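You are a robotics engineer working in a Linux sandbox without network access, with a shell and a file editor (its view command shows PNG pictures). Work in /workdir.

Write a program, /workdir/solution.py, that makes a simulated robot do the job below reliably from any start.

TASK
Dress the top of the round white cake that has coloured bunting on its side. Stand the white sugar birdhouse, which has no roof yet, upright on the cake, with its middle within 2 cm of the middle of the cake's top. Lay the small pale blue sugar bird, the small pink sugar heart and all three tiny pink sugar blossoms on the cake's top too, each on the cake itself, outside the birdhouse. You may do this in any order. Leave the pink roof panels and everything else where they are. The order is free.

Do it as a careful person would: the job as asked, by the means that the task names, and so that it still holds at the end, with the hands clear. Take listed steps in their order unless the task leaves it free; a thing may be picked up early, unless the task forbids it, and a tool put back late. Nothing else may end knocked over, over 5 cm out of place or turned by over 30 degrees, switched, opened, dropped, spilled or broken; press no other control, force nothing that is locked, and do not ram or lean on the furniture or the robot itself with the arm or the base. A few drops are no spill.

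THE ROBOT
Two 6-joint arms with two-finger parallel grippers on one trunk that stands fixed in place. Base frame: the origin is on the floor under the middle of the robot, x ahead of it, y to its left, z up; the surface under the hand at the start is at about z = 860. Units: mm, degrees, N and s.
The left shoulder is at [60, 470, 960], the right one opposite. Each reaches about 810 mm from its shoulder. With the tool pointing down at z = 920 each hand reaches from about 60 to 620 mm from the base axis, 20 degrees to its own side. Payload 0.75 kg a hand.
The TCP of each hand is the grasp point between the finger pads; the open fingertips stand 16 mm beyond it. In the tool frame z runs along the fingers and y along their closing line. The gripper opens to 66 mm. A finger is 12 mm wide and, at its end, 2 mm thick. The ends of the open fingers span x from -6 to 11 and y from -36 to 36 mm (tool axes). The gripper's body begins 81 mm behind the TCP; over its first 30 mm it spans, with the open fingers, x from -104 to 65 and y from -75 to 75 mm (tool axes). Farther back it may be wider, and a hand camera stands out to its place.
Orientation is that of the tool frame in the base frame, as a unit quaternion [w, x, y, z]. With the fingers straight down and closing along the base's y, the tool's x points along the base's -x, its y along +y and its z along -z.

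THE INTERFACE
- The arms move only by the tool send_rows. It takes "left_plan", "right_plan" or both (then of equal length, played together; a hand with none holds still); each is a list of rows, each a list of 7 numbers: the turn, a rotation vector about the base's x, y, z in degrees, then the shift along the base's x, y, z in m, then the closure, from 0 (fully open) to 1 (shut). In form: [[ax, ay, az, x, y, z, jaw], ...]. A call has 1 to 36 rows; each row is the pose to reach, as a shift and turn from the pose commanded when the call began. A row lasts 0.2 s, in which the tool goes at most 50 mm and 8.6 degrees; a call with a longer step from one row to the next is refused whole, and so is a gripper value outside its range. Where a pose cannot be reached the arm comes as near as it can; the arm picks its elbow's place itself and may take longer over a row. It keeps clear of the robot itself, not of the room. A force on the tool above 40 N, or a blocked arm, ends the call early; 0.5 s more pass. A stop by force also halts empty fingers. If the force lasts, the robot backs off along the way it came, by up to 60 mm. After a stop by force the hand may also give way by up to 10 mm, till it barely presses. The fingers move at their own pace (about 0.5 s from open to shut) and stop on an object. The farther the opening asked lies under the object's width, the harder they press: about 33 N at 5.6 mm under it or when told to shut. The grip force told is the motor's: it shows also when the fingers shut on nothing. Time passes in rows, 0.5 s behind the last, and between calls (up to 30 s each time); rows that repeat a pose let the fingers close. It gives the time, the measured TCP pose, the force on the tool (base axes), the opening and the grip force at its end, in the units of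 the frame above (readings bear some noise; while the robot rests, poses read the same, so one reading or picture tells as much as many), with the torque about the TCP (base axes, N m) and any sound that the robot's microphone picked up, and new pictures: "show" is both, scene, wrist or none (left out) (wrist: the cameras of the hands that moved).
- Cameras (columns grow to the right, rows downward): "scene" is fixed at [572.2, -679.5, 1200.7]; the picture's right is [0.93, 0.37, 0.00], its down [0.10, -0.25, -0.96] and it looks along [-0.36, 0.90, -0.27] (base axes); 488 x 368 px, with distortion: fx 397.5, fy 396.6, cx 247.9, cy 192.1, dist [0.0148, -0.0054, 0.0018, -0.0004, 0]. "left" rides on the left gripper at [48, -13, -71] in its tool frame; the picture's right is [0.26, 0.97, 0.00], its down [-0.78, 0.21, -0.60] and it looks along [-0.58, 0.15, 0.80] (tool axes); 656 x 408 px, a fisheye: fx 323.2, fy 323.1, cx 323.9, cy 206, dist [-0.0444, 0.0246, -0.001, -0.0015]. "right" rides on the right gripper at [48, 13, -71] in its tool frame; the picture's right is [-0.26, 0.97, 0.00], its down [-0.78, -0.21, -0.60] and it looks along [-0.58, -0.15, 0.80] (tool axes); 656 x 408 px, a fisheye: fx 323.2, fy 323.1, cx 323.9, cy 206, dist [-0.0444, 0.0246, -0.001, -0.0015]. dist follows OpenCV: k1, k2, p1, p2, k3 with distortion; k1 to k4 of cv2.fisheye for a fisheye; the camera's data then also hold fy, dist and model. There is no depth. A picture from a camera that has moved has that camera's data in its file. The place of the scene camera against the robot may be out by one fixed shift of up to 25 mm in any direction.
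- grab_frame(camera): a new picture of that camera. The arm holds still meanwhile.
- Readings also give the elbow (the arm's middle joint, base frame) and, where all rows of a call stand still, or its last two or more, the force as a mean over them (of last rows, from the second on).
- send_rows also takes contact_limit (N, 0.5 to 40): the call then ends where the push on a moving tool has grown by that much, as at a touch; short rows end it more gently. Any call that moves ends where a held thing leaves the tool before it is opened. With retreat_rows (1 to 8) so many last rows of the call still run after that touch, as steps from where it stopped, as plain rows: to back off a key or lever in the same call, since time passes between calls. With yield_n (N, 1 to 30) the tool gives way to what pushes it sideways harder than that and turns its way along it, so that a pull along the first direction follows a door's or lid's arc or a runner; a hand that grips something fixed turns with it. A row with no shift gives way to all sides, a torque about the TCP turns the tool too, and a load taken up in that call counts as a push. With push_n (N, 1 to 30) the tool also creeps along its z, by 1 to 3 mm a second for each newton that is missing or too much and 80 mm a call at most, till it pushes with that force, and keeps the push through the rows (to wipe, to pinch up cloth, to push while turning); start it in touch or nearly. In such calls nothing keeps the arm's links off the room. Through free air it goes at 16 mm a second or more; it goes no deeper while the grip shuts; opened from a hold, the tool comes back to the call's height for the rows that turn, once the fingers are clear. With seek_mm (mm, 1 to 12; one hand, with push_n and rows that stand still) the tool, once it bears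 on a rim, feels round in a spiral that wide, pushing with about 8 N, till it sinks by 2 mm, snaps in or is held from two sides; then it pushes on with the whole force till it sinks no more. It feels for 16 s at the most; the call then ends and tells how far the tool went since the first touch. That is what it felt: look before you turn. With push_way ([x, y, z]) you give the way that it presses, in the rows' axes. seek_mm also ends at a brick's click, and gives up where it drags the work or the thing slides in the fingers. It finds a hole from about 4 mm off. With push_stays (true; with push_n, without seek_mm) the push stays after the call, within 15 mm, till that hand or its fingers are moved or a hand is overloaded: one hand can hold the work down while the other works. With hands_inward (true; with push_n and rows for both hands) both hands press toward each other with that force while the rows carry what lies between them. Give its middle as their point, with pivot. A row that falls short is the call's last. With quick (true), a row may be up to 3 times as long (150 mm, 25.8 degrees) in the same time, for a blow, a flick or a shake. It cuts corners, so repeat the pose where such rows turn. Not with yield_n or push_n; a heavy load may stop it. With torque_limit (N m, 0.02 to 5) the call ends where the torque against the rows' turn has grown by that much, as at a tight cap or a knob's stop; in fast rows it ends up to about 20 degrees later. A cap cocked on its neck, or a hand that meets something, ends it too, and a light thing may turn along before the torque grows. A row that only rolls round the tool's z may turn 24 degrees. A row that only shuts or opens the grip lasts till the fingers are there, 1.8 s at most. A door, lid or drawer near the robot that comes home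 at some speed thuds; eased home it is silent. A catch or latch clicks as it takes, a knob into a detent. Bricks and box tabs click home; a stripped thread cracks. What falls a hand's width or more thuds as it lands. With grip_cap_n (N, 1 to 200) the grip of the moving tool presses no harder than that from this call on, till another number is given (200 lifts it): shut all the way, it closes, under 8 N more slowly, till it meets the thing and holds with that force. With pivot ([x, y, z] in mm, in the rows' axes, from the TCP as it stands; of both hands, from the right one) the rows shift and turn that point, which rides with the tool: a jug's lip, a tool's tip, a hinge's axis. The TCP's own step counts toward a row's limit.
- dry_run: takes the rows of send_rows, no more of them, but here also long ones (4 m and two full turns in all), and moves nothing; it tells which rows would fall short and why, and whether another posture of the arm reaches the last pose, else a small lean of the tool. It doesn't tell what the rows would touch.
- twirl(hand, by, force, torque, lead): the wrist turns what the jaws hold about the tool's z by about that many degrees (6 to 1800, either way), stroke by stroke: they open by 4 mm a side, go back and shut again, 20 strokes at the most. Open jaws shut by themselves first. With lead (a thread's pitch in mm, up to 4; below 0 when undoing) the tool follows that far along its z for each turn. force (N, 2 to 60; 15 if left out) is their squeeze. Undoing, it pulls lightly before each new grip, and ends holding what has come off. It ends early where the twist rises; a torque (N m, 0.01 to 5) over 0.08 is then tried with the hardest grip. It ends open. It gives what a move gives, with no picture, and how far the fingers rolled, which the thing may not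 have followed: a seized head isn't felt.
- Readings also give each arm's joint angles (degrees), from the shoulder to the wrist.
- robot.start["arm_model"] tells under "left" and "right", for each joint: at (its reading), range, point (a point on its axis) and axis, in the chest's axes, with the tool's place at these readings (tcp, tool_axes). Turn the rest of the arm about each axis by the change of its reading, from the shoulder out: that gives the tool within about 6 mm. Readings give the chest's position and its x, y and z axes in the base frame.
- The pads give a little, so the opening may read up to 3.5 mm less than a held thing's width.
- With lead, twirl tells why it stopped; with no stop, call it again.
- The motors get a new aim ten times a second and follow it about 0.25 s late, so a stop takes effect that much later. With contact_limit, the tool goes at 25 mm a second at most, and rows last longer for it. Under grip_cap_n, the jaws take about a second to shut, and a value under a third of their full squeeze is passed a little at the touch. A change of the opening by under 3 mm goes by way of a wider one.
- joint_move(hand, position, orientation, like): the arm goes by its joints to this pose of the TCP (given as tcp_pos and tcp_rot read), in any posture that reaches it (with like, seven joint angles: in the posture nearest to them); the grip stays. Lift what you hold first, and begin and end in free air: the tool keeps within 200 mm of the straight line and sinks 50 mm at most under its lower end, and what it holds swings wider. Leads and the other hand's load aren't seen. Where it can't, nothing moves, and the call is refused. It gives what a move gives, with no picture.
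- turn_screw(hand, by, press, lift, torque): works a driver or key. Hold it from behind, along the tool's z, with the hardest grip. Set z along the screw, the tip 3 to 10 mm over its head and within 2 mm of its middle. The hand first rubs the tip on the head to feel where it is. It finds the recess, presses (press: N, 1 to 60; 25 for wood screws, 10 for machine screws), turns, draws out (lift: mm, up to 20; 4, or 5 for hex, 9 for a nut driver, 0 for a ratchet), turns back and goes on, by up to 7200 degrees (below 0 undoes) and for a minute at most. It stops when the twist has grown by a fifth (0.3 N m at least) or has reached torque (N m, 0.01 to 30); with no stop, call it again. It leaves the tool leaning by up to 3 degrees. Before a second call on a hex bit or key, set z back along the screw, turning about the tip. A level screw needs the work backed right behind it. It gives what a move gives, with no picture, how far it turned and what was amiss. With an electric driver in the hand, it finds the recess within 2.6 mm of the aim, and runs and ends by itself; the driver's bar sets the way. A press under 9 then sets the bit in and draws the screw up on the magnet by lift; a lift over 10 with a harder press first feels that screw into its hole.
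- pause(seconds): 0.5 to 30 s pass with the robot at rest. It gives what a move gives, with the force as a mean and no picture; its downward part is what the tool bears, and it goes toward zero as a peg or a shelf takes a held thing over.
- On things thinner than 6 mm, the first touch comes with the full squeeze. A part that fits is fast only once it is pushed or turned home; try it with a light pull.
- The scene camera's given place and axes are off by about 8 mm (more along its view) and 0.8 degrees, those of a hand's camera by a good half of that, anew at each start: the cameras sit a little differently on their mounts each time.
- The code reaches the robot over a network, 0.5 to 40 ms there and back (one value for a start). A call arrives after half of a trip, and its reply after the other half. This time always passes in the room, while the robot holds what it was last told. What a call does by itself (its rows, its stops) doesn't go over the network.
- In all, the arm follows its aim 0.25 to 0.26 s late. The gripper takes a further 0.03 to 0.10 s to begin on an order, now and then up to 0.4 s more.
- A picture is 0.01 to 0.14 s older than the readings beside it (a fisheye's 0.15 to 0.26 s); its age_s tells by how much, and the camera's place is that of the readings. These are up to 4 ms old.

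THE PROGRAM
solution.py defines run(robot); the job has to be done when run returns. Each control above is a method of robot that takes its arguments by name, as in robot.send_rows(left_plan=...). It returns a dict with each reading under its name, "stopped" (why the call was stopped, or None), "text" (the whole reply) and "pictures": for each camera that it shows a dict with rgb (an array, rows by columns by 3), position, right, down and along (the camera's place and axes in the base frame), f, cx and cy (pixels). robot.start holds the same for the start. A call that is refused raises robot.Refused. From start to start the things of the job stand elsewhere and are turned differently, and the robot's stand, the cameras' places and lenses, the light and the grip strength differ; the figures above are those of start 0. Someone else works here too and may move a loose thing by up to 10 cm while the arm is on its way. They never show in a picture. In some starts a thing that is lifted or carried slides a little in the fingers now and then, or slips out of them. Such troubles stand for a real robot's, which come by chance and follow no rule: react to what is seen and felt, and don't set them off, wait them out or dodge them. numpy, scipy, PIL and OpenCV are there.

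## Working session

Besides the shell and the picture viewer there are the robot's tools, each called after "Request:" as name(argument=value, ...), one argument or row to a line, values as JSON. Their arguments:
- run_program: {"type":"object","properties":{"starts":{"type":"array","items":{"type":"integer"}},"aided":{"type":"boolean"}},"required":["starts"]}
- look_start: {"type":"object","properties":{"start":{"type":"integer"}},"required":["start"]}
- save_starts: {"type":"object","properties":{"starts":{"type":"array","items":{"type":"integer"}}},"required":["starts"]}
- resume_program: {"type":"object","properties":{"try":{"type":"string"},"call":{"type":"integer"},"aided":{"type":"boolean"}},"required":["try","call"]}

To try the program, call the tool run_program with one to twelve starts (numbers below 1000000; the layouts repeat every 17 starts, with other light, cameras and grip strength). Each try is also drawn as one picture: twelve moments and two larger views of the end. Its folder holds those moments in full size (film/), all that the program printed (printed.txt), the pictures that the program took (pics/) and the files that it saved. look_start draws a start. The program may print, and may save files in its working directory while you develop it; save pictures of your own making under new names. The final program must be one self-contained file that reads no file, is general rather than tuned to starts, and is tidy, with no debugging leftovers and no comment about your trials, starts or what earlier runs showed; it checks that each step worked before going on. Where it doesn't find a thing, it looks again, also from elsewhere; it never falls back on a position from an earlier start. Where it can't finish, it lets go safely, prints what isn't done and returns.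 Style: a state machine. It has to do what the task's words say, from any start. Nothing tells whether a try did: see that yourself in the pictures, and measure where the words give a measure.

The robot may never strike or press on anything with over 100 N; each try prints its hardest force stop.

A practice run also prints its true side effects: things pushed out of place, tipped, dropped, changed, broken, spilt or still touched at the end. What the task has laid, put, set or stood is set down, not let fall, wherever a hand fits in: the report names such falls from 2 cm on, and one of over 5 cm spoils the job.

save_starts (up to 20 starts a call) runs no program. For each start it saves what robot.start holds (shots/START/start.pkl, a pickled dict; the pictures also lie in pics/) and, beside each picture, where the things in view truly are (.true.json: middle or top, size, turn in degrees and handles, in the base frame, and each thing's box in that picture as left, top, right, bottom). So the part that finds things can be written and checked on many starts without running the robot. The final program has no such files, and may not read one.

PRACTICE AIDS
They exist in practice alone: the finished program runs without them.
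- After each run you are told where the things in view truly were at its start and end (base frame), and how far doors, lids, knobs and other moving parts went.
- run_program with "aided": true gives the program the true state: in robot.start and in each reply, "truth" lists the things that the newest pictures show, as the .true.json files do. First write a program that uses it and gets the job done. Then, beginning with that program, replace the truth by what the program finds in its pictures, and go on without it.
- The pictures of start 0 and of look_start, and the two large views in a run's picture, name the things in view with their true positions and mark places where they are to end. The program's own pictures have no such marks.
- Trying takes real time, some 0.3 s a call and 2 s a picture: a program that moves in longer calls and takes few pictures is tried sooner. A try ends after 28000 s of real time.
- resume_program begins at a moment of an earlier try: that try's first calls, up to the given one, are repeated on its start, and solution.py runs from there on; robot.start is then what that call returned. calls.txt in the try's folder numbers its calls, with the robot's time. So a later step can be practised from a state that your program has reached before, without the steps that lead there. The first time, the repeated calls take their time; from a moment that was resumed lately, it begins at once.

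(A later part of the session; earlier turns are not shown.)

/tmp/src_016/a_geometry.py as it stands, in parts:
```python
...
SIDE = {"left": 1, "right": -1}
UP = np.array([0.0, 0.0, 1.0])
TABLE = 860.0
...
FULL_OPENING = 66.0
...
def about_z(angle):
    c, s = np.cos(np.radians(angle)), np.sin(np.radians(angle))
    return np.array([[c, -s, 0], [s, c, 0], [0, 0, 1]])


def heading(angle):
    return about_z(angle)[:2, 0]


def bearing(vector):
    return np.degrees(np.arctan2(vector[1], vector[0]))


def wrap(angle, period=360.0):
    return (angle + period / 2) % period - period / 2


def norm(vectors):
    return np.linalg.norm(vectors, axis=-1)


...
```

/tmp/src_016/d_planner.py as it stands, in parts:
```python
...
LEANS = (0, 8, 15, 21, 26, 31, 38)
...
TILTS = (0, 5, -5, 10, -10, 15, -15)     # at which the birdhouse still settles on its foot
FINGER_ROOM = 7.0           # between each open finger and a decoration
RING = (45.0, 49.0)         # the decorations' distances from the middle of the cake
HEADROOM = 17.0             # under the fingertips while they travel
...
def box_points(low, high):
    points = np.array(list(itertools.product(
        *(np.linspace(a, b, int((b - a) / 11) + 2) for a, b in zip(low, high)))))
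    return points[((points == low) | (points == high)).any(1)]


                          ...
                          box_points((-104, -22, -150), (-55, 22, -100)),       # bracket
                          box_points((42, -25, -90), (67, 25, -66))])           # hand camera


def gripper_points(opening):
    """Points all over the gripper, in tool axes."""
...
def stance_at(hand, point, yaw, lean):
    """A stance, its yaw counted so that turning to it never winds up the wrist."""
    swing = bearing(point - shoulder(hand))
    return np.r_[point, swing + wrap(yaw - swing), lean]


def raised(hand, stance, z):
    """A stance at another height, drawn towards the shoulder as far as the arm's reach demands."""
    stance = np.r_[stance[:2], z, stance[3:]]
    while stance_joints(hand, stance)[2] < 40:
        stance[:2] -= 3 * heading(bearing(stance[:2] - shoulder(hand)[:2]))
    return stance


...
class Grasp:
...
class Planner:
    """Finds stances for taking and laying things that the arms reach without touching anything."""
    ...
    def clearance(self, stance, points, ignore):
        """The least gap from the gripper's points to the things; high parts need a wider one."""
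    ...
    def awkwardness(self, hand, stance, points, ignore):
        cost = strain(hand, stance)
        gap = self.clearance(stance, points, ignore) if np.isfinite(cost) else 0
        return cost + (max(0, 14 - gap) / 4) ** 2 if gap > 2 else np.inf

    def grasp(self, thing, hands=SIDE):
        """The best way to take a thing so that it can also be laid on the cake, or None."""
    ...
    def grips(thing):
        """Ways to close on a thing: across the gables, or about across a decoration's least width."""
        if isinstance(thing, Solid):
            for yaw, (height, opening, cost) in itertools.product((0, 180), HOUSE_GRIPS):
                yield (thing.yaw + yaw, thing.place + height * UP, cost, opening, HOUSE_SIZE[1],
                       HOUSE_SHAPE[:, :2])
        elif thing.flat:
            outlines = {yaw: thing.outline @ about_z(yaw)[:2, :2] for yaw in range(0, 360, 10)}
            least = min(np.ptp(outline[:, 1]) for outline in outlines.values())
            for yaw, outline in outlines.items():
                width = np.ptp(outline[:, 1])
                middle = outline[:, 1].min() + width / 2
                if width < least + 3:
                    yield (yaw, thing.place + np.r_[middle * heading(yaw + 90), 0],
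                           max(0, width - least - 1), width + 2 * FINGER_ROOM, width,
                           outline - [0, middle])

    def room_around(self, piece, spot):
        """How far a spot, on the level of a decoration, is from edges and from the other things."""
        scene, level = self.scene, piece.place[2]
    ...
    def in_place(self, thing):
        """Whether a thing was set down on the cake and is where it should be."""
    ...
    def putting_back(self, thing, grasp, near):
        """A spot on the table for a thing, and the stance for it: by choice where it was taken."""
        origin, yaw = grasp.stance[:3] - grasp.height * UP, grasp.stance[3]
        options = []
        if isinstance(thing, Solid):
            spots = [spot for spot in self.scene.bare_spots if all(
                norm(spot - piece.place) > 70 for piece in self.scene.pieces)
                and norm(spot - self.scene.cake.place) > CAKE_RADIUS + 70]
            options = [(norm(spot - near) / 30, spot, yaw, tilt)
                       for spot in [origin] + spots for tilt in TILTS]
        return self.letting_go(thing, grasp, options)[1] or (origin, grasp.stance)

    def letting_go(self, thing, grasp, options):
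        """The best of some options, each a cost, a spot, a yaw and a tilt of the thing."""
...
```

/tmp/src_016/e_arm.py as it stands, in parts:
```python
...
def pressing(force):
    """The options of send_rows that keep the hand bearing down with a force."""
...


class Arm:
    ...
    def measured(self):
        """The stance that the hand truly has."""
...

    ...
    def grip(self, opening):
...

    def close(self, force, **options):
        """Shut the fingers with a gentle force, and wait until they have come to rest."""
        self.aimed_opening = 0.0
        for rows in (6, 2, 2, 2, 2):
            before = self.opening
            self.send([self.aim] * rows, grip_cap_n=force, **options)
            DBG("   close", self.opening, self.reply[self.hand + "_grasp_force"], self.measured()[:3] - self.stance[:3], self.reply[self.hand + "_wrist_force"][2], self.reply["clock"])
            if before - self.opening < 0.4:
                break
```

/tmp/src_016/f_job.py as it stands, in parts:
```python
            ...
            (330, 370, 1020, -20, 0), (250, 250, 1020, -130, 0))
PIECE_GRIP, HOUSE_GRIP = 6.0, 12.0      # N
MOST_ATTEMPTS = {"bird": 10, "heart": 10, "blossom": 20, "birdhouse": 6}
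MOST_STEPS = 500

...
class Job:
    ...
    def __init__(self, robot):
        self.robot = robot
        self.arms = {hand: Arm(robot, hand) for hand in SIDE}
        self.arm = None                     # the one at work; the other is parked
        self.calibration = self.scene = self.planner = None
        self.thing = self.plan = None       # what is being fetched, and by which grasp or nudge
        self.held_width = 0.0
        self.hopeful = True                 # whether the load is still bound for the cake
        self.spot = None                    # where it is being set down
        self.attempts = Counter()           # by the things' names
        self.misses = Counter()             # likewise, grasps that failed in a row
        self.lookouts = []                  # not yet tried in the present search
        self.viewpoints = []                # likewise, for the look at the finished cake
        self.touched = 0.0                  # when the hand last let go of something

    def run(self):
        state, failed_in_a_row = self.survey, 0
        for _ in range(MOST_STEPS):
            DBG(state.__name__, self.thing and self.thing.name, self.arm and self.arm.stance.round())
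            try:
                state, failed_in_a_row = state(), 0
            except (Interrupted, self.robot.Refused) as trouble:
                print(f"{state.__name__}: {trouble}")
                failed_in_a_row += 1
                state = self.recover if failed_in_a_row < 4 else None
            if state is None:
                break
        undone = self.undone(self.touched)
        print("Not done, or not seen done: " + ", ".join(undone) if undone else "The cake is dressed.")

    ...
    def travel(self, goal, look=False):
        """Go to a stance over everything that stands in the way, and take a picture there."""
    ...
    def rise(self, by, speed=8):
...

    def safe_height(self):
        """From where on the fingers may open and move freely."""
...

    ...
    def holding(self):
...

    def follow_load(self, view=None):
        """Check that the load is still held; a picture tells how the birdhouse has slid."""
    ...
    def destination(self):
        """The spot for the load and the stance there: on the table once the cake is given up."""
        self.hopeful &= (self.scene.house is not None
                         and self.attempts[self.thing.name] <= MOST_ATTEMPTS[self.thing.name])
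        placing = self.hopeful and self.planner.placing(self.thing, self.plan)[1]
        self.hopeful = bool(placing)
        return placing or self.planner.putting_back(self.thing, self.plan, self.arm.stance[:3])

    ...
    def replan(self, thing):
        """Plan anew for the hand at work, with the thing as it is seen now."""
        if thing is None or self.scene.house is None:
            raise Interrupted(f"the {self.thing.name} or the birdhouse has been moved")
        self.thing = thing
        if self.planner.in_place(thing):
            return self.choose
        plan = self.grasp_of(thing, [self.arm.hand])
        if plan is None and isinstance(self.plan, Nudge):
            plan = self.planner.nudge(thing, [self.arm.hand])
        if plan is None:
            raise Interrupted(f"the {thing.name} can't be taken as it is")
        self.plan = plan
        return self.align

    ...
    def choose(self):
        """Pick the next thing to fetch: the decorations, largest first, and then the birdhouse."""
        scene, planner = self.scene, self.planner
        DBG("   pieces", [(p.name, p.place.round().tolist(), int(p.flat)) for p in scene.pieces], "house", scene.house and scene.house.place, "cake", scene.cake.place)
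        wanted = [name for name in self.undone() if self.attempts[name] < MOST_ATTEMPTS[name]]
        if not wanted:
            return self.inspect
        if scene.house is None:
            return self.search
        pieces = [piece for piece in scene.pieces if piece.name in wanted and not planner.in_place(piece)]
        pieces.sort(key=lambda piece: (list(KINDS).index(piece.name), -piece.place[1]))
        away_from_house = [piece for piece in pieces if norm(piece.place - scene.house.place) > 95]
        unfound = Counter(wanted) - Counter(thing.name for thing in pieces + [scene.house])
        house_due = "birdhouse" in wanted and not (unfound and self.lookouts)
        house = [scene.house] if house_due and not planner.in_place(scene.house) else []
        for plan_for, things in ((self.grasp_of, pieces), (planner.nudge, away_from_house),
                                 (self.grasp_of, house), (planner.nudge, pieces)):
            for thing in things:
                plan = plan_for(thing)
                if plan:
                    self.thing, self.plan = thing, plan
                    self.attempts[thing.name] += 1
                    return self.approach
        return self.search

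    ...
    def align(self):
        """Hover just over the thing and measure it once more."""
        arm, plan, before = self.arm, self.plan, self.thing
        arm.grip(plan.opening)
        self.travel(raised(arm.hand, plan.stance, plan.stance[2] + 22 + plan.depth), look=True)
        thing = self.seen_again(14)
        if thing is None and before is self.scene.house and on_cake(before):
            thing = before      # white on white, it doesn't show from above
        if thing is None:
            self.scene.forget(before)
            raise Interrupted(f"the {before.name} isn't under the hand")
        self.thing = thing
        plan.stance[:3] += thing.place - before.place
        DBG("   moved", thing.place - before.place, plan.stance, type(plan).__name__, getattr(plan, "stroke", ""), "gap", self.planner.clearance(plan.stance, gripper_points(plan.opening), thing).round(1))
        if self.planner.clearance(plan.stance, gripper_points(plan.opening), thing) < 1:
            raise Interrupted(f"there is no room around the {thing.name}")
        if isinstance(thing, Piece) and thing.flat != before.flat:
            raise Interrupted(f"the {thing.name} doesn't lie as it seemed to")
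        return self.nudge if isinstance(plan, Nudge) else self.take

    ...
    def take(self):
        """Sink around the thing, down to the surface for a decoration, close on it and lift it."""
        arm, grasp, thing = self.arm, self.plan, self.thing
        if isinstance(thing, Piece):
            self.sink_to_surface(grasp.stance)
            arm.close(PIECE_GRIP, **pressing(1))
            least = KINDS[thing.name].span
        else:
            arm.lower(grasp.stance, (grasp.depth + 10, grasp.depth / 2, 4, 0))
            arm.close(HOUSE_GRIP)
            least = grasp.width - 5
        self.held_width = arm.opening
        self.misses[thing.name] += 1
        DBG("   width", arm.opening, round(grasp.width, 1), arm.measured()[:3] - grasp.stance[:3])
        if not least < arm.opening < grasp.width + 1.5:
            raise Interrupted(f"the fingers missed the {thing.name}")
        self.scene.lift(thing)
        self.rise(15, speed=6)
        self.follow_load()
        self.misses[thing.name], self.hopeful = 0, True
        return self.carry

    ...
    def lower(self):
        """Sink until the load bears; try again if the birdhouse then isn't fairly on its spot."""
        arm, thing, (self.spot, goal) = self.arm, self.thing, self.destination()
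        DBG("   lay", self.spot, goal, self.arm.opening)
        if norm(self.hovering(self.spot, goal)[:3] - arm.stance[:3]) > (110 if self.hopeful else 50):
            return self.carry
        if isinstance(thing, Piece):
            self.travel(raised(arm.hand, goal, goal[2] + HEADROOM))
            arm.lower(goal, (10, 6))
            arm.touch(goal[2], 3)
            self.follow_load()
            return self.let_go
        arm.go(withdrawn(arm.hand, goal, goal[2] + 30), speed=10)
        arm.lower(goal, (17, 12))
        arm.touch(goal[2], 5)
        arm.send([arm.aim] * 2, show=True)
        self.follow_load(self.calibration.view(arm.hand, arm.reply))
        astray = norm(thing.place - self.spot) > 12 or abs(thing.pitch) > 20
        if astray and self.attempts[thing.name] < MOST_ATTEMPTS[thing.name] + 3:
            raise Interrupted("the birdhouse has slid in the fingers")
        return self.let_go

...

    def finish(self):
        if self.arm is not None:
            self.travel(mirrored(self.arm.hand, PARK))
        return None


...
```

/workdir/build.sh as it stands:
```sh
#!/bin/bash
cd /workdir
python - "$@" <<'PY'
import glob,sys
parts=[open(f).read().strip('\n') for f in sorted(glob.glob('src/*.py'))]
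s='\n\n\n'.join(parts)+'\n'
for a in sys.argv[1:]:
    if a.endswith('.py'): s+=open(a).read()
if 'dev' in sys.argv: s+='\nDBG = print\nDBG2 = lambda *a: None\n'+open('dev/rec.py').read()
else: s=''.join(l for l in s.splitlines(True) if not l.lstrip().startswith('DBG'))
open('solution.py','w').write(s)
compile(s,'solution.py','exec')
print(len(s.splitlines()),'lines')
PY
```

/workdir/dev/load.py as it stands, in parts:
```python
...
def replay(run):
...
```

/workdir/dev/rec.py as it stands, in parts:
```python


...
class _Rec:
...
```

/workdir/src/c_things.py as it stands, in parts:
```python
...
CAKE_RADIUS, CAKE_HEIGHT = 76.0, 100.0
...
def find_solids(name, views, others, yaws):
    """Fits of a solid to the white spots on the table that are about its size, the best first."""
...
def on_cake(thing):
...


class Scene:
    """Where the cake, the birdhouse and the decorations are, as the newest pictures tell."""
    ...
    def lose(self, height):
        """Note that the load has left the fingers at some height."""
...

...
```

View /workdir/runs/019_start14/film.png

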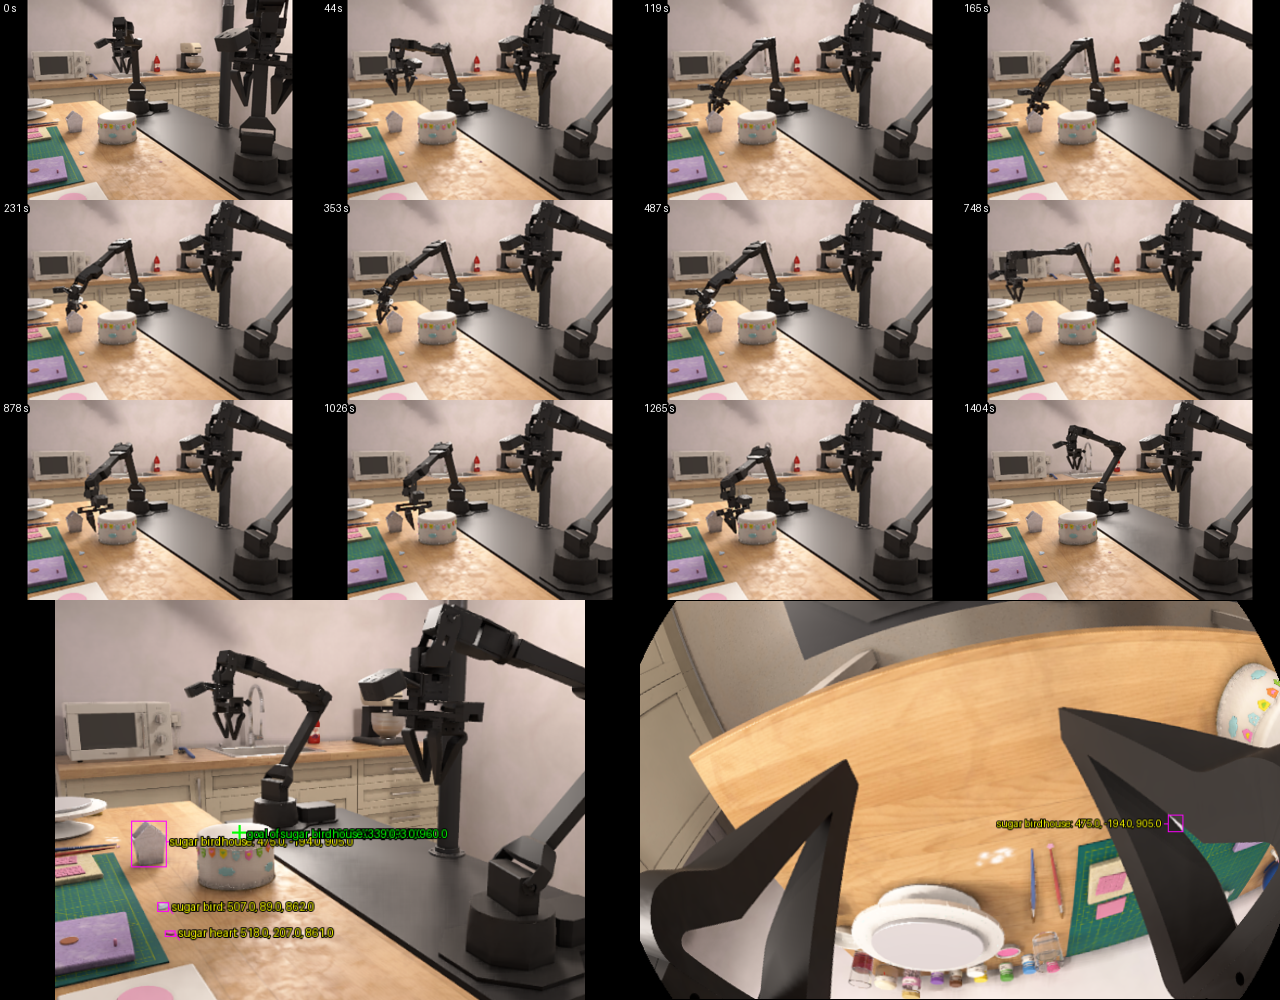

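```bash
cd /workdir && python - <<'E'
def sub(p,a,b):
    s=open(p).read();assert s.count(a)==1,(p,a,s.count(a));open(p,'w').write(s.replace(a,b))
p='src/d_planner.py'
sub(p,'''        """Ways to close on a thing: across the gables, or about across a decoration's least width."""
''','''        """Ways to close on a thing: across the gables, or about across a decoration's least width.

        A blossom tends to shoot out of the fingers unless a petal points along the gap between them.
        """
''')
sub(p,'''            outlines = {yaw: thing.outline @ about_z(yaw)[:2, :2] for yaw in range(0, 360, 10)}
            least = min(np.ptp(outline[:, 1]) for outline in outlines.values())
            for yaw, outline in outlines.items():
                width = np.ptp(outline[:, 1])
                middle = outline[:, 1].min() + width / 2
                if width < least + 3:
                    yield (yaw, thing.place + np.r_[middle * heading(yaw + 90), 0],
                           max(0, width - least - 1), width + 2 * FINGER_ROOM, width,
                           outline - [0, middle])
''','''            outlines = {yaw: thing.outline @ about_z(yaw)[:2, :2]
                        for yaw in thing.petal + np.arange(0, 360, 6)}
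            least = min(np.ptp(outline[:, 1]) for outline in outlines.values())
            for yaw, outline in outlines.items():
                width = np.ptp(outline[:, 1])
                pinch = np.array([OVERREACH, outline[:, 1].min() + width / 2, 0])
                misfit = (abs(wrap(yaw - thing.petal, 36)) if thing.name == "blossom"
                          else max(0, width - least - 1))
                if width < least + 3:
                    yield (yaw, thing.place + about_z(yaw) @ pinch, misfit, width + 2 * FINGER_ROOM,
                           width, outline - pinch[:2])
''')
sub(p,'''RING = (45.0''','''OVERREACH = 1.5             # how far beyond its middle they pinch it
RING = (45.0''')
sub(p,'''        """A spot on the table for a thing, and the stance for it: by choice where it was taken."""
        origin, yaw = grasp.stance[:3] - grasp.height * UP, grasp.stance[3]
        options = []
        if isinstance(thing, Solid):
            spots = [spot for spot in self.scene.bare_spots if all(
                norm(spot - piece.place) > 70 for piece in self.scene.pieces)
                and norm(spot - self.scene.cake.place) > CAKE_RADIUS + 70]
            options = [(norm(spot - near) / 30, spot, yaw, tilt)
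                       for spot in [origin] + spots for tilt in TILTS]
        return self.letting_go(thing, grasp, options)[1] or (origin, grasp.stance)
''','''        """A bare spot on the table for the birdhouse, else where a thing was taken; and the stance."""
        options = []
        if isinstance(thing, Solid):
            spots = [spot for spot in self.scene.bare_spots if all(
                norm(spot - piece.place) > 80 for piece in self.scene.pieces)
                and norm(spot - self.scene.cake.place) > CAKE_RADIUS + 100]
            options = [(norm((spot - near)[:2]) / 30, spot, grasp.stance[3] + swing, tilt)
                       for spot in spots for swing in range(-60, 61, 30) for tilt in TILTS]
        origin = grasp.stance[:3] - grasp.height * UP
        return self.letting_go(thing, grasp, options)[1] or (origin, grasp.stance)
''')
p='src/e_arm.py'
sub(p,'''    def close(self, force, **options):
        """Shut the fingers with a gentle force, and wait until they have come to rest."""
        self.aimed_opening = 0.0
        for rows in (6, 2, 2, 2, 2):
''','''    def close(self, force, width, **options):
        """Shut the fingers gently on something of a width; harder if they stick on the way."""
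        self.aimed_opening = 0.0
        for rows in (6, 2, 2, 3, 3, 3, 3):
''')
sub(p,'''            if before - self.opening < 0.4:
                break''','''            if before - self.opening < 0.4:
                if self.opening < width + 1.5:
                    break
                force += 1''')
p='src/f_job.py'
sub(p,"PIECE_GRIP, HOUSE_GRIP = 6.0, 12.0","PIECE_GRIP, HOUSE_GRIP = 4.0, 12.0")
sub(p,"arm.close(PIECE_GRIP, **pressing(1))","arm.close(PIECE_GRIP, grasp.width, **pressing(1))")
sub(p,"arm.close(HOUSE_GRIP)","arm.close(HOUSE_GRIP, grasp.width)")
sub(p,"MOST_STEPS = 500","MOST_STEPS = 800")
sub(p,'"birdhouse": 6}','"birdhouse": 8}')
sub(p,'''        self.misses[thing.name], self.hopeful = 0, True
''','''        self.misses[thing.name] = 0
''')
sub(p,'''        self.hopeful = True                 # whether the load is still bound for the cake
''','''        self.for_cake = True                # whether it is bound for the cake, or for the table
''')
sub(p,'''        """The spot for the load and the stance there: on the table once the cake is given up."""
        self.hopeful &= (self.scene.house is not None
                         and self.attempts[self.thing.name] <= MOST_ATTEMPTS[self.thing.name])
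        placing = self.hopeful and self.planner.placing(self.thing, self.plan)[1]
        self.hopeful = bool(placing)
''','''        """The spot for the load and the stance there; it goes back if it can't get on the cake."""
        self.for_cake &= (self.scene.house is not None
                          and self.attempts[self.thing.name] <= MOST_ATTEMPTS[self.thing.name])
        placing = self.for_cake and self.planner.placing(self.thing, self.plan)[1]
        self.for_cake = bool(placing)
''')
sub(p,"(110 if self.hopeful else 50)","(110 if self.for_cake else 50)")
sub(p,'''        if self.planner.in_place(thing):
            return self.choose
        plan =''','''        if self.for_cake and self.planner.in_place(thing):
            return self.choose
        plan =''')
sub(p,'''        """Pick the next thing to fetch: the decorations, largest first, and then the birdhouse."""''',
'''        """Pick the next thing to fetch: the decorations, largest first, and then the birdhouse.

        The birdhouse is set aside again if it stands in the way of a decoration or may hide one.
        """''')
sub(p,'''        for plan_for, things in ((self.grasp_of, pieces), (planner.nudge, away_from_house),
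                                 (self.grasp_of, house), (planner.nudge, pieces)):
            for thing in things:
                plan = plan_for(thing)
                if plan:
                    self.thing, self.plan = thing, plan
''','''        hindrance = [scene.house] if (
            on_cake(scene.house) and self.attempts["birdhouse"] < MOST_ATTEMPTS["birdhouse"] - 3
            and (len(away_from_house) < len(pieces) or unfound and not self.lookouts)) else []
        for plan_for, things in ((self.grasp_of, pieces), (planner.nudge, away_from_house),
                                 (self.grasp_of, hindrance), (self.grasp_of, house),
                                 (planner.nudge, pieces)):
            for thing in things:
                plan = plan_for(thing)
                if plan:
                    self.thing, self.plan, self.for_cake = thing, plan, things is not hindrance
''')
sub(p,'''        plan.stance[:3] += thing.place - before.place
''','''        plan.stance[:3] += thing.place - before.place
        if thing.name == "blossom" and isinstance(plan, Grasp):
            plan.stance[3] += wrap(thing.petal - before.petal, 36)
''')
sub(p,'''        state, failed_in_a_row = self.survey, 0
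        for _ in range(MOST_STEPS):
''','''        state, failed_in_a_row = self.survey, 0
        for step in itertools.count():
            if step == MOST_STEPS:
                state = self.give_up
''')
sub(p,'''                state = self.recover if failed_in_a_row < 4 else None
''','''                state = (None if state == self.give_up
                         else self.recover if failed_in_a_row < 4 else self.give_up)
''')
sub(p,'''    def finish(self):
''','''    def give_up(self):
        """The last resort: set a load straight down on whatever is under it, and rise."""
        if self.arm is not None:
            if self.holding():
                self.arm.put_down(self.plan.opening)
                self.scene.lose(TABLE)
            self.arm.climb(self.safe_height() - self.arm.measured()[2])
        return None

    def finish(self):
''')
p='src/e_arm.py'
s=open(p).read()
s+='''

    def climb(self, by, **options):
        """Move straight up or down from where the robot last aimed, whatever that was."""
        closure = float(np.clip(1 - self.aimed_opening / FULL_OPENING, 0, 1))
        rows = [[0, 0, 0, 0, 0, float(z), closure] for z in np.linspace(0, by / 1000, 30)]
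        self.reply = self.robot.send_rows(**{self.hand + "_plan": rows}, show="none", **options)

    def put_down(self, opening):
        """Sink until the load meets something, and open the fingers."""
        for _ in range(6):
            if self.measured()[2] < TABLE + 2:
                break
            self.climb(TABLE - 3 - self.measured()[2], contact_limit=12)
            if self.reply["stopped"]:
                break
        self.aimed_opening = opening
        self.climb(0)
'''
open(p,'w').write(s)
E
./build.sh dev; cat /tmp/t7.py
```

```text
1730 lines
exec(open('/workdir/dev/load.py').read())
for run in sys.argv[1:]:
    L,V,C=replay(run);V=V[:10]
    S=Scene(find_solids('cake',V,[],(0,))[0],V);P=Planner(S)
    print(run,'cake',S.cake.place[:2].round(),'house',S.house.place[:2].round(),round(S.house.support,2))
    todo=sorted(S.pieces,key=lambda p:(list(KINDS).index(p.name),-p.place[1]))+[S.house]
    for th in todo+todo:
        if th.place[2]>900: continue
        t=time.time();g=P.grasp(th)
        if g is None:
            n=P.nudge(th) if th is not S.house else None
            print('   NONE',th.name,th.place,n and (n.hand,n.stance,n.stroke[:2]),'t %.1f'%(time.time()-t))
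            continue
        dt=time.time()-t
        c,(sp,pl)=P.placing(th,g)
        gc=P.awkwardness(g.hand,g.stance,gripper_points(g.opening),th)
        if gc>3 or c>4 or th is S.house or dt>3: print('   %-8s %-5s'%(th.name,g.hand),g.stance.round(),'w %.1f awk %.1f gap %.0f'%(g.width,gc,P.clearance(g.stance,gripper_points(g.opening),th)),'->',(pl-np.r_[S.cake.place,0,0]).round(),'cost %.1f gap %.0f q2 %.0f t %.1f'%(c,P.clearance(pl,gripper_points(g.opening),th),stance_joints(g.hand,pl)[2],dt))
        if th is not S.house:
            th.place=pl[:3].copy();th.outline=g.outline@about_z(pl[3])[:2,:2].T
        else: th.place=np.r_[pl[:2],CAKE_TOP];th.yaw=pl[3]
```

```bash
cd /workdir && (python /tmp/t7.py 012_start{2,3,5,14,15,13,7,10} > /tmp/o1.txt 2>&1 & python /tmp/t7.py 012_start{17,23} 009_start{1,4,8,9,11,12,16} > /tmp/o2.txt 2>&1; wait); cat /tmp/o1.txt /tmp/o2.txt | grep -v '^   birdhouse.*awk 0\.' | cut -c1-175
```

```text
012_start2 cake [346.   1.] house [484. -69.] 0.88
   birdhouse right [484. -69. 916.  -0.  15.] w 45.0 awk 1.0 gap 16 -> [  0.  -0. 156.  60.  15.] cost 1.0 gap 60 q2 52 t 0.1
012_start3 cake [346.  49.] house [380. -84.] 0.91
   birdhouse right [380. -84. 882. 180.  31.] w 45.0 awk 8.2 gap 5 -> [  0.   0. 122.  60.  31.] cost 0.6 gap 18 q2 68 t 0.1
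012_start5 cake [337.  -1.] house [ 396. -161.] 0.86
012_start14 cake [342.  -4.] house [ 475. -199.] 0.91
   blossom  right [ 392. -109.  860.  113.    8.] w 10.7 awk 6.9 gap 4 -> [ 24. -42. 100.  60.   8.] cost 0.2 gap 22 q2 63 t 1.0
012_start15 cake [344.  -1.] house [ 454. -306.] 0.87
   NONE bird [373.16 108.28 860.  ] ('left', array([349.1 , 108.28, 860.  , -90.  ,  15.  ]), array([35.,  0.])) t 0.4
   NONE bird [373.16 108.28 860.  ] ('left', array([349.1 , 108.28, 860.  , -90.  ,  26.  ]), array([35.,  0.])) t 0.8
012_start13 cake [341.  -2.] house [ 482. -165.] 0.83
   NONE blossom [ 415.79 -113.88  860.  ] None t 7.7
012_start7 cake [339.  -3.] house [ 455. -155.] 0.81
   NONE blossom [ 433.2  -109.51  860.  ] None t 6.1
   blossom  right [ 434. -108.  860.   81.   26.] w 12.2 awk 0.2 gap 21 -> [-24. -42. 100.  60.  26.] cost 5.2 gap 6 q2 94 t 4.1
012_start10 cake [343.  -5.] house [ 357. -237.] 0.91
012_start17 cake [344.  -1.] house [ 334. -240.] 0.91
012_start23 cake [344.   1.] house [ 437. -150.] 0.83
009_start1 cake [347.  50.] house [ 395. -236.] 0.89
   blossom  left  [ 304. -182.  860.  -62.   38.] w 10.3 awk 1.2 gap 31 -> [ 24.  42. 100. -60.  38.] cost 1.7 gap 35 q2 107 t 3.4
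009_start4 cake [345.  -0.] house [ 446. -317.] 0.86
009_start8 cake [341.  -2.] house [ 443. -260.] 0.88
009_start9 cake [391.  -0.] house [550. -99.] 0.89
   blossom  left  [501. 139. 860. -21.  26.] w 10.2 awk 0.1 gap 13 -> [ 48. -10. 100. -60.  26.] cost 0.6 gap 30 q2 55 t 3.3
009_start11 cake [341.  -2.] house [ 437. -268.] 0.87
009_start12 cake [342.   2.] house [ 434. -134.] 0.86
009_start16 cake [339.   1.] house [ 422. -305.] 0.87
```

```bash
cd /workdir && python - <<'E'
def sub(p,a,b):
    s=open(p).read();assert s.count(a)==1,(p,a,s.count(a));open(p,'w').write(s.replace(a,b))
sub('src/d_planner.py','''                          box_points((42, -25, -90), (67, 25, -66))])           # hand camera
''','''                          box_points((42, -25, -90), (67, 25, -66)),            # hand camera
                          box_points((-33, -33, -235), (33, 33, -122))])        # wrist
''')
E
cat > /tmp/t8.py <<'E'
exec(open('/workdir/dev/load.py').read())
L,V,C=replay(sys.argv[1]);V=V[:10]
S=Scene(find_solids('cake',V,[],(0,))[0],V);P=Planner(S)
xy=np.array(eval(sys.argv[2]));thing=min(S.pieces,key=lambda p:norm(p.place[:2]-xy))
print([(p.name,p.place.round()) for p in S.pieces],S.house.place)
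best={}
for yaw, point, misfit, opening, width, outline in P.grips(thing):
    points = gripper_points(opening)
    for hand, lean in itertools.product(SIDE, LEANS):
        stance = stance_at(hand, point, yaw, lean)
        cost = misfit + (lean / 20) ** 2 + P.awkwardness(hand, stance, points, thing)
        if cost < best.get((hand, lean), [np.inf])[0]:
            best[hand, lean] = cost, Grasp(hand, stance, opening, width, outline,0.),misfit
for k,(c,g,m) in sorted(best.items()): print(k,round(c,1),g.stance.round(),'misfit',round(m),'gap',P.clearance(g.stance,gripper_points(g.opening),thing).round(),'placing',round(P.placing(thing,g)[0],1))
E
python /tmp/t8.py 009_start1 304,-182
```

```text
[('heart', array([336., 160., 860.], dtype=float32)), ('bird', array([367., 324., 860.], dtype=float32)), ('blossom', array([414., 167., 860.], dtype=float32)), ('blossom', array([ 243., -180.,  860.], dtype=float32)), ('blossom', array([ 303., -180.,  860.], dtype=float32))] [ 395.14 -235.96  860.  ]
('left', 38) 4.8 [ 304. -182.  860.  -62.   38.] misfit 0 gap 25.0 placing 0.0
('right', 0) 0.3 [ 304. -181.  860.  -26.    0.] misfit 0 gap 19.0 placing inf
('right', 8) 0.3 [ 304. -180.  860.   10.    8.] misfit 0 gap 18.0 placing 1.8
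('right', 15) 0.7 [ 304. -180.  860.   10.   15.] misfit 0 gap 30.0 placing 0.8
('right', 21) 1.4 [ 304. -180.  860.   10.   21.] misfit 0 gap 37.0 placing 0.2
('right', 26) 1.9 [ 304. -179.  860.   46.   26.] misfit 0 gap 12.0 placing 0.1
('right', 31) 2.8 [ 304. -180.  860.   10.   31.] misfit 0 gap 30.0 placing 0.2
('right', 38) 4.2 [ 304. -180.  860.   10.   38.] misfit 0 gap 24.0 placing 0.2
```

```bash
cd /workdir && cat > dev/exp_drop.py <<'E'


class Job(Job):
    phase = 0

    def finish(self):
        if self.phase == 0:
            self.phase = 1
            for piece in self.scene.pieces:
                if piece.name == "blossom" and self.planner.grasp(piece):
                    piece.fell = True
                    return self.choose
        return super().finish()

    def carry(self):
        if self.phase == 1 and self.thing.name == "blossom":
            self.phase = 2
            arm, house = self.arm, self.scene.house
            inside = int(self.robot.start["left_tcp_pos"][0] * 10) % 2
            other = min(self.scene.pieces, key=lambda p: norm(p.place - arm.stance[:3]))
            way = (other.place - house.place)[:2]
            target = house.place[:2] if inside else house.place[:2] + 37 * heading(bearing(way) + 22)
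            print("EXP drop, inside:", inside, target)
            self.travel(raised(arm.hand, np.r_[target, 1068, arm.stance[3:]], 1068))
            arm.grip(20)
            arm.grip(0)
            self.follow_load()
        return super().carry()
E
./build.sh dev dev/exp_drop.py
```

```text
1759 lines
```

Request:
run_program(
  starts=[0,3,5,14,13,9],
)

```text
start 0: the program ran to its end; ended at 905 s after 305 calls; force stops 0; side effects: blossom was dropped, not set down; sugar blossom was let fall 9 cm into its place; picture: runs/020_start0/film.png
truly, at the start (base frame, mm): sugar bird middle [503.0, 207.0, 862.0], turned 102.0 degrees; display cake top top [340.0, 0.0, 960.0], turned -90.0 degrees; sugar blossom middle [454.0, -238.0, 862.0], turned 72.0 degrees; sugar blossom middle [373.0, -131.0, 862.0], turned 65.0 degrees; sugar blossom middle [403.0, 236.0, 862.0], turned 31.0 degrees; sugar heart middle [427.0, 162.0, 861.0], turned -27.0 degrees; sugar birdhouse middle [329.0, -240.0, 905.0], turned 0.0 degrees; display cake middle [340.0, 0.0, 910.0], turned -90.0 degrees; kitchen scale tare button middle [524.0, 680.0, 879.0], slid to -0.0 (shut 0.0, open 2.0); dried paste offcut middle [541.0, 624.0, 862.0], turned -55.0 degrees; gum paste ball middle [600.0, 530.0, 884.0]; kitchen scale middle [610.0, 735.0, 869.0], turned -90.0 degrees
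truly, at the end (base frame, mm): sugar bird middle [287.0, 0.0, 962.0], turned 128.0 degrees; display cake top top [340.0, 0.0, 960.0], turned -90.0 degrees; sugar blossom middle [313.0, -42.0, 962.0], turned 25.0 degrees; sugar blossom middle [366.0, 45.0, 962.0], turned -24.0 degrees; sugar heart middle [306.0, 38.0, 961.0], turned -31.0 degrees; sugar birdhouse middle [340.0, 1.0, 1005.0], turned 95.0 degrees
truly, parts that move: kitchen scale tare button slides from 0 (shut) to 2 (open) mm: -0 at the start, -0 to -0 on the way, -0 at the end; plunger button slides from 0 (shut) to 5 (open) mm: -0 at the start, -0 to -0 on the way, -0 at the end; turntable plate turns from 0 (shut) to 360 (open) degrees: -0 at the start, -0 to -0 on the way, -0 at the end
The cake is dressed.

start 3: the program ran to its end; ended at 390 s after 152 calls; force stops 0; side effects: none; picture: runs/020_start3/film.png
truly, at the start (base frame, mm): sugar bird middle [465.0, 319.0, 862.0], turned 65.0 degrees; display cake top top [340.0, 50.0, 960.0], turned -90.0 degrees; sugar blossom middle [386.0, -229.0, 862.0], turned 106.0 degrees; sugar blossom middle [462.0, -161.0, 862.0], turned -64.0 degrees; sugar blossom middle [457.0, 284.0, 862.0], turned 14.0 degrees; sugar heart middle [346.0, 281.0, 861.0], turned -48.0 degrees; sugar birdhouse middle [374.0, -83.0, 905.0], turned 0.0 degrees; display cake middle [340.0, 50.0, 910.0], turned -90.0 degrees; drying pad middle [635.0, 245.0, 869.0], turned -94.0 degrees; sugar roof panel middle [642.0, -103.0, 877.0], turned -84.0 degrees
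truly, at the end (base frame, mm): sugar bird middle [302.0, 73.0, 962.0], turned -60.0 degrees; display cake top top [341.0, 50.0, 960.0], turned -90.0 degrees; sugar blossom middle [314.0, 9.0, 962.0], turned 112.0 degrees; sugar blossom middle [364.0, 4.0, 962.0], turned -85.0 degrees; sugar blossom middle [363.0, 95.0, 962.0], turned -24.0 degrees; sugar heart middle [387.0, 51.0, 961.0], turned -77.0 degrees; sugar birdhouse middle [326.0, -149.0, 905.0], turned 0.0 degrees; display cake middle [341.0, 50.0, 910.0], turned -90.0 degrees; sugar roof panel middle [642.0, -103.0, 877.0], turned -84.0 degrees; drying pad middle [645.0, -145.0, 869.0], turned -87.0 degrees; sugar roof panel middle [648.0, -187.0, 877.0], turned -93.0 degrees; dusting brush middle [640.0, -295.0, 865.0], turned 1.0 degrees; glue brush middle [635.0, -335.0, 865.0], turned -2.0 degrees
truly, parts that move: plunger button slides from 0 (shut) to 5 (open) mm: -0 at the start, -0 to -0 on the way, -0 at the end; turntable plate turns from 0 (shut) to 360 (open) degrees: -0 at the start, -0 to -0 on the way, -0 at the end
Not done, or not seen done: bird, birdhouse

start 5: the program ran to its end; ended at 921 s after 312 calls; force stops 0; side effects: blossom was dropped, not set down; sugar blossom was let fall 10 cm into its place; picture: runs/020_start5/film.png
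truly, at the start (base frame, mm): sugar bird middle [441.0, 184.0, 862.0], turned 24.0 degrees; display cake top top [340.0, 0.0, 960.0], turned -90.0 degrees; sugar blossom middle [372.0, -265.0, 862.0], turned -46.0 degrees; sugar blossom middle [364.0, -200.0, 862.0], turned -43.0 degrees; sugar heart middle [384.0, 134.0, 861.0], turned -142.0 degrees; sugar birdhouse middle [401.0, -160.0, 905.0], turned 0.0 degrees; display cake middle [340.0, 0.0, 910.0], turned -90.0 degrees
truly, at the end (base frame, mm): sugar bird middle [385.0, -21.0, 962.0], turned -38.0 degrees; display cake top top [340.0, 1.0, 960.0], turned -91.0 degrees; sugar blossom middle [355.0, -47.0, 962.0], turned -68.0 degrees; sugar blossom middle [318.0, -40.0, 962.0], turned -47.0 degrees; sugar blossom middle [315.0, 44.0, 962.0], turned 157.0 degrees; sugar heart middle [292.0, 7.0, 961.0], turned -122.0 degrees; sugar birdhouse middle [344.0, 0.0, 1005.0], turned 55.0 degrees
truly, parts that move: plunger button slides from 0 (shut) to 5 (open) mm: -0 at the start, -0 to -0 on the way, -0 at the end; turntable plate turns from 0 (shut) to 360 (open) degrees: -0 at the start, -0 to -0 on the way, -0 at the end; kitchen scale tare button slides from 0 (shut) to 2 (open) mm: -0 at the start, -0 to -0 on the way, -0 at the end
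The cake is dressed.

start 14: the program ran to its end; ended at 864 s after 300 calls; force stops 0; side effects: blossom was dropped, not set down; sugar blossom was let fall 10 cm into its place; picture: runs/020_start14/film.png
truly, at the start (base frame, mm): sugar bird middle [507.0, 89.0, 862.0], turned -56.0 degrees; display cake top top [340.0, 0.0, 960.0], turned -90.0 degrees; sugar blossom middle [290.0, 287.0, 862.0], turned -159.0 degrees; sugar heart middle [518.0, 207.0, 861.0], turned 90.0 degrees; sugar birdhouse middle [475.0, -194.0, 905.0], turned 0.0 degrees; display cake middle [340.0, 0.0, 910.0], turned -90.0 degrees; kitchen scale tare button middle [524.0, 680.0, 879.0], slid to -0.0 (shut 0.0, open 2.0); dried paste offcut middle [541.0, 624.0, 862.0], turned -55.0 degrees; gum paste ball middle [600.0, 530.0, 884.0]; kitchen scale middle [610.0, 735.0, 869.0], turned -90.0 degrees
truly, at the end (base frame, mm): sugar bird middle [309.0, 30.0, 962.0], turned -66.0 degrees; display cake top top [341.0, -1.0, 960.0], turned -91.0 degrees; sugar blossom middle [314.0, -45.0, 962.0], turned -136.0 degrees; sugar blossom middle [365.0, 44.0, 962.0], turned 137.0 degrees; sugar heart middle [391.0, -9.0, 961.0], turned 76.0 degrees; sugar birdhouse middle [340.0, -1.0, 1005.0], turned 61.0 degrees
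truly, parts that move: kitchen scale tare button slides from 0 (shut) to 2 (open) mm: -0 at the start, -0 to -0 on the way, -0 at the end; plunger button slides from 0 (shut) to 5 (open) mm: -0 at the start, -0 to -0 on the way, -0 at the end; turntable plate turns from 0 (shut) to 360 (open) degrees: -0 at the start, -0 to -0 on the way, -0 at the end
The cake is dressed.

start 13: the program ran to its end; ended at 647 s after 262 calls; force stops 0; side effects: none; picture: runs/020_start13/film.png
truly, at the start (base frame, mm): sugar bird middle [510.0, 203.0, 862.0], turned 162.0 degrees; display cake top top [340.0, 0.0, 960.0], turned -90.0 degrees; sugar blossom middle [471.0, -271.0, 862.0], turned -32.0 degrees; sugar blossom middle [428.0, 307.0, 862.0], turned -81.0 degrees; sugar heart middle [434.0, 107.0, 861.0], turned -122.0 degrees; sugar birdhouse middle [481.0, -163.0, 905.0], turned 0.0 degrees; display cake middle [340.0, 0.0, 910.0], turned -90.0 degrees; sugar roof panel middle [642.0, -153.0, 877.0], turned -84.0 degrees
truly, at the end (base frame, mm): sugar bird middle [306.0, 26.0, 962.0], turned 147.0 degrees; display cake top top [344.0, -3.0, 960.0], turned -91.0 degrees; sugar blossom middle [316.0, -46.0, 962.0], turned -49.0 degrees; sugar blossom middle [371.0, 41.0, 962.0], turned -84.0 degrees; sugar heart middle [389.0, -15.0, 961.0], turned -104.0 degrees; sugar birdhouse middle [345.0, -2.0, 1005.0], turned 60.0 degrees
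truly, parts that move: plunger button slides from 0 (shut) to 5 (open) mm: -0 at the start, -0 to -0 on the way, -0 at the end; turntable plate turns from 0 (shut) to 360 (open) degrees: -0 at the start, -0 to -0 on the way, -0 at the end
The cake is dressed.

start 9: the program ran to its end; ended at 950 s after 323 calls; force stops 0; side effects: blossom was dropped, not set down; sugar blossom was let fall 9 cm into its place; picture: runs/020_start9/film.png
truly, at the start (base frame, mm): sugar bird middle [438.0, 194.0, 862.0], turned 88.0 degrees; display cake top top [390.0, 0.0, 960.0], turned -90.0 degrees; sugar blossom middle [402.0, -278.0, 862.0], turned -72.0 degrees; sugar blossom middle [505.0, 139.0, 862.0], turned -20.0 degrees; sugar heart middle [376.0, 179.0, 861.0], turned -33.0 degrees; sugar birdhouse middle [547.0, -99.0, 905.0], turned 0.0 degrees; display cake middle [390.0, 0.0, 910.0], turned -90.0 degrees
truly, at the end (base frame, mm): sugar bird middle [359.0, 34.0, 962.0], turned -78.0 degrees; display cake top top [388.0, 0.0, 960.0], turned -89.0 degrees; sugar blossom middle [426.0, 31.0, 962.0], turned -9.0 degrees; sugar heart middle [410.0, 46.0, 961.0], turned -87.0 degrees; sugar birdhouse middle [389.0, 0.0, 1005.0], turned 55.0 degrees
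truly, parts that move: turntable plate turns from 0 (shut) to 360 (open) degrees: -0 at the start, -0 to -0 on the way, -0 at the end; plunger button slides from 0 (shut) to 5 (open) mm: -0 at the start, -0 to -0 on the way, -0 at the end; kitchen scale tare button slides from 0 (shut) to 2 (open) mm: -0 at the start, -0 to -0 on the way, -0 at the end
The cake is dressed.
```

```bash
cd /workdir; for s in 0 3; do echo "== $s"; grep -n -E '^[a-z_]+: |width|^(nudge|recover|give_up)|hard to|EXP|^approach|^Not|^The' runs/020_start$s/log.txt | cut -c1-170; done; tail -22 runs/020_start3/log.txt | cut -c1-260
```

```text
== 0
25:approach bird None
31:align: the bird isn't under the hand
32:recover bird [512. 206. 882.  55.   0.]
37:approach heart [ 504.  211. 1027.   55.    0.]
52:   width 13.6 13.0 [0.87 1.54 0.13]
68:approach bird [ 311.   35. 1020.  -40.    0.]
83:   width 17.2 18.5 [-0.65 -0.14  0.11]
99:approach blossom [ 290.   11. 1020. -100.    0.]
115:   width 9.9 10.5 [2.21 1.09 0.07]
131:approach blossom [ 360.   54. 1020.  -80.    0.]
146:   width 9.8 10.5 [ 1.13 -0.61  0.3 ]
162:approach blossom [ 320.  -44. 1020.   60.    0.]
179:   width 10.1 10.5 [-0.37 -0.23  0.16]
195:approach birdhouse [ 361.  -55. 1020.   40.    0.]
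209:   width 45.5 45.0 [ 0.9  -1.06 -1.05]
241:approach blossom [ 299.   76. 1068.  -59.    8.]
256:   width 9.9 10.0 [ 0.45 -0.08 -0.37]
258:EXP drop, inside: 1 [345.94   0.63]
259:carry: the blossom has left the fingers
260:recover blossom [ 341.    8. 1068. -117.   26.]
415:approach birdhouse [ 330. -370. 1068.   20.    0.]
429:   width 45.6 45.0 [-0.99 -0.19 -0.99]
456:approach blossom [ 440. -170. 1030.  120.    0.]
470:   width 9.0 10.4 [-0.55 -0.18  0.53]
486:approach birdhouse [ 359.   55. 1020.  -60.    0.]
500:   width 45.4 45.0 [-0.38  0.07 -0.58]
533:The cake is dressed.
== 3
25:approach bird None
40:   width 17.0 19.0 [-0.31  1.32  1.32]
56:approach heart [ 302.   70. 1020. -100.    0.]
72:   width 13.5 13.4 [0.16 1.01 0.56]
88:approach blossom [ 379.   71. 1020.  -60.    0.]
103:   width 9.1 10.4 [0.2  0.17 1.21]
119:approach blossom [ 370.   93. 1020.  -60.    0.]
134:   width 9.7 10.3 [-0.78  1.03  0.94]
150:approach blossom [ 339.  -43. 1020.   60.    0.]
165:   width 9.6 10.5 [ 0.94 -0.6   0.55]
181:approach birdhouse [ 308.  -21. 1020.   40.    0.]
195:   width 45.5 45.0 [-0.6   0.04 -0.62]
198:carry: a pose was out of reach
199:recover birdhouse [ 347. -128. 1051.  181.   26.]
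200:recover: a pose was out of reach
201:recover birdhouse [ 345. -130. 1061.  181.   26.]
202:recover: a pose was out of reach
203:recover birdhouse [ 341. -135. 1074.  180.   26.]
204:recover: it found no way there; nothing moved
205:give_up birdhouse [ 336. -142. 1084.  180.   26.]
206:Not done, or not seen done: bird, birdhouse
   [pic 31 call 136 t 341.2]
   house fit [  34.15 -135.17    0.  ] 2 55 0.79
   moved [-0.35 -1.62  0.  ] [381.67 -82.4  882.   181.11  26.  ] Grasp  gap 5.1
take birdhouse [369. -97. 973. 181.  26.]
   lower 79.0 [-0.62 -0.11 -2.01] -6.6
   lower 34.5 [ 0.09  1.61 -0.43] 2.8
   lower 4 [-0.18  0.42  0.7 ] 5.4
   lower 0 [-0.55  0.07 -0.31] 6.0
   close 45.5 9.8 [-0.6   0.04 -0.62] 4.6 350.8
   close 45.5 9.5 [-0.6   0.04 -0.62] 5.2 351.8
   width 45.5 45.0 [-0.6   0.04 -0.62]
   house in hand [ -0.16  -0.11 -22.  ] [380.24 -82.72 872.33] 0 26.0
carry birdhouse [382. -82. 897. 181.  26.]
carry: a pose was out of reach
recover birdhouse [ 347. -128. 1051.  181.   26.]
recover: a pose was out of reach
recover birdhouse [ 345. -130. 1061.  181.   26.]
recover: a pose was out of reach
recover birdhouse [ 341. -135. 1074.  180.   26.]
recover: it found no way there; nothing moved
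give_up birdhouse [ 336. -142. 1084.  180.   26.]
Not done, or not seen done: bird, birdhouse
```

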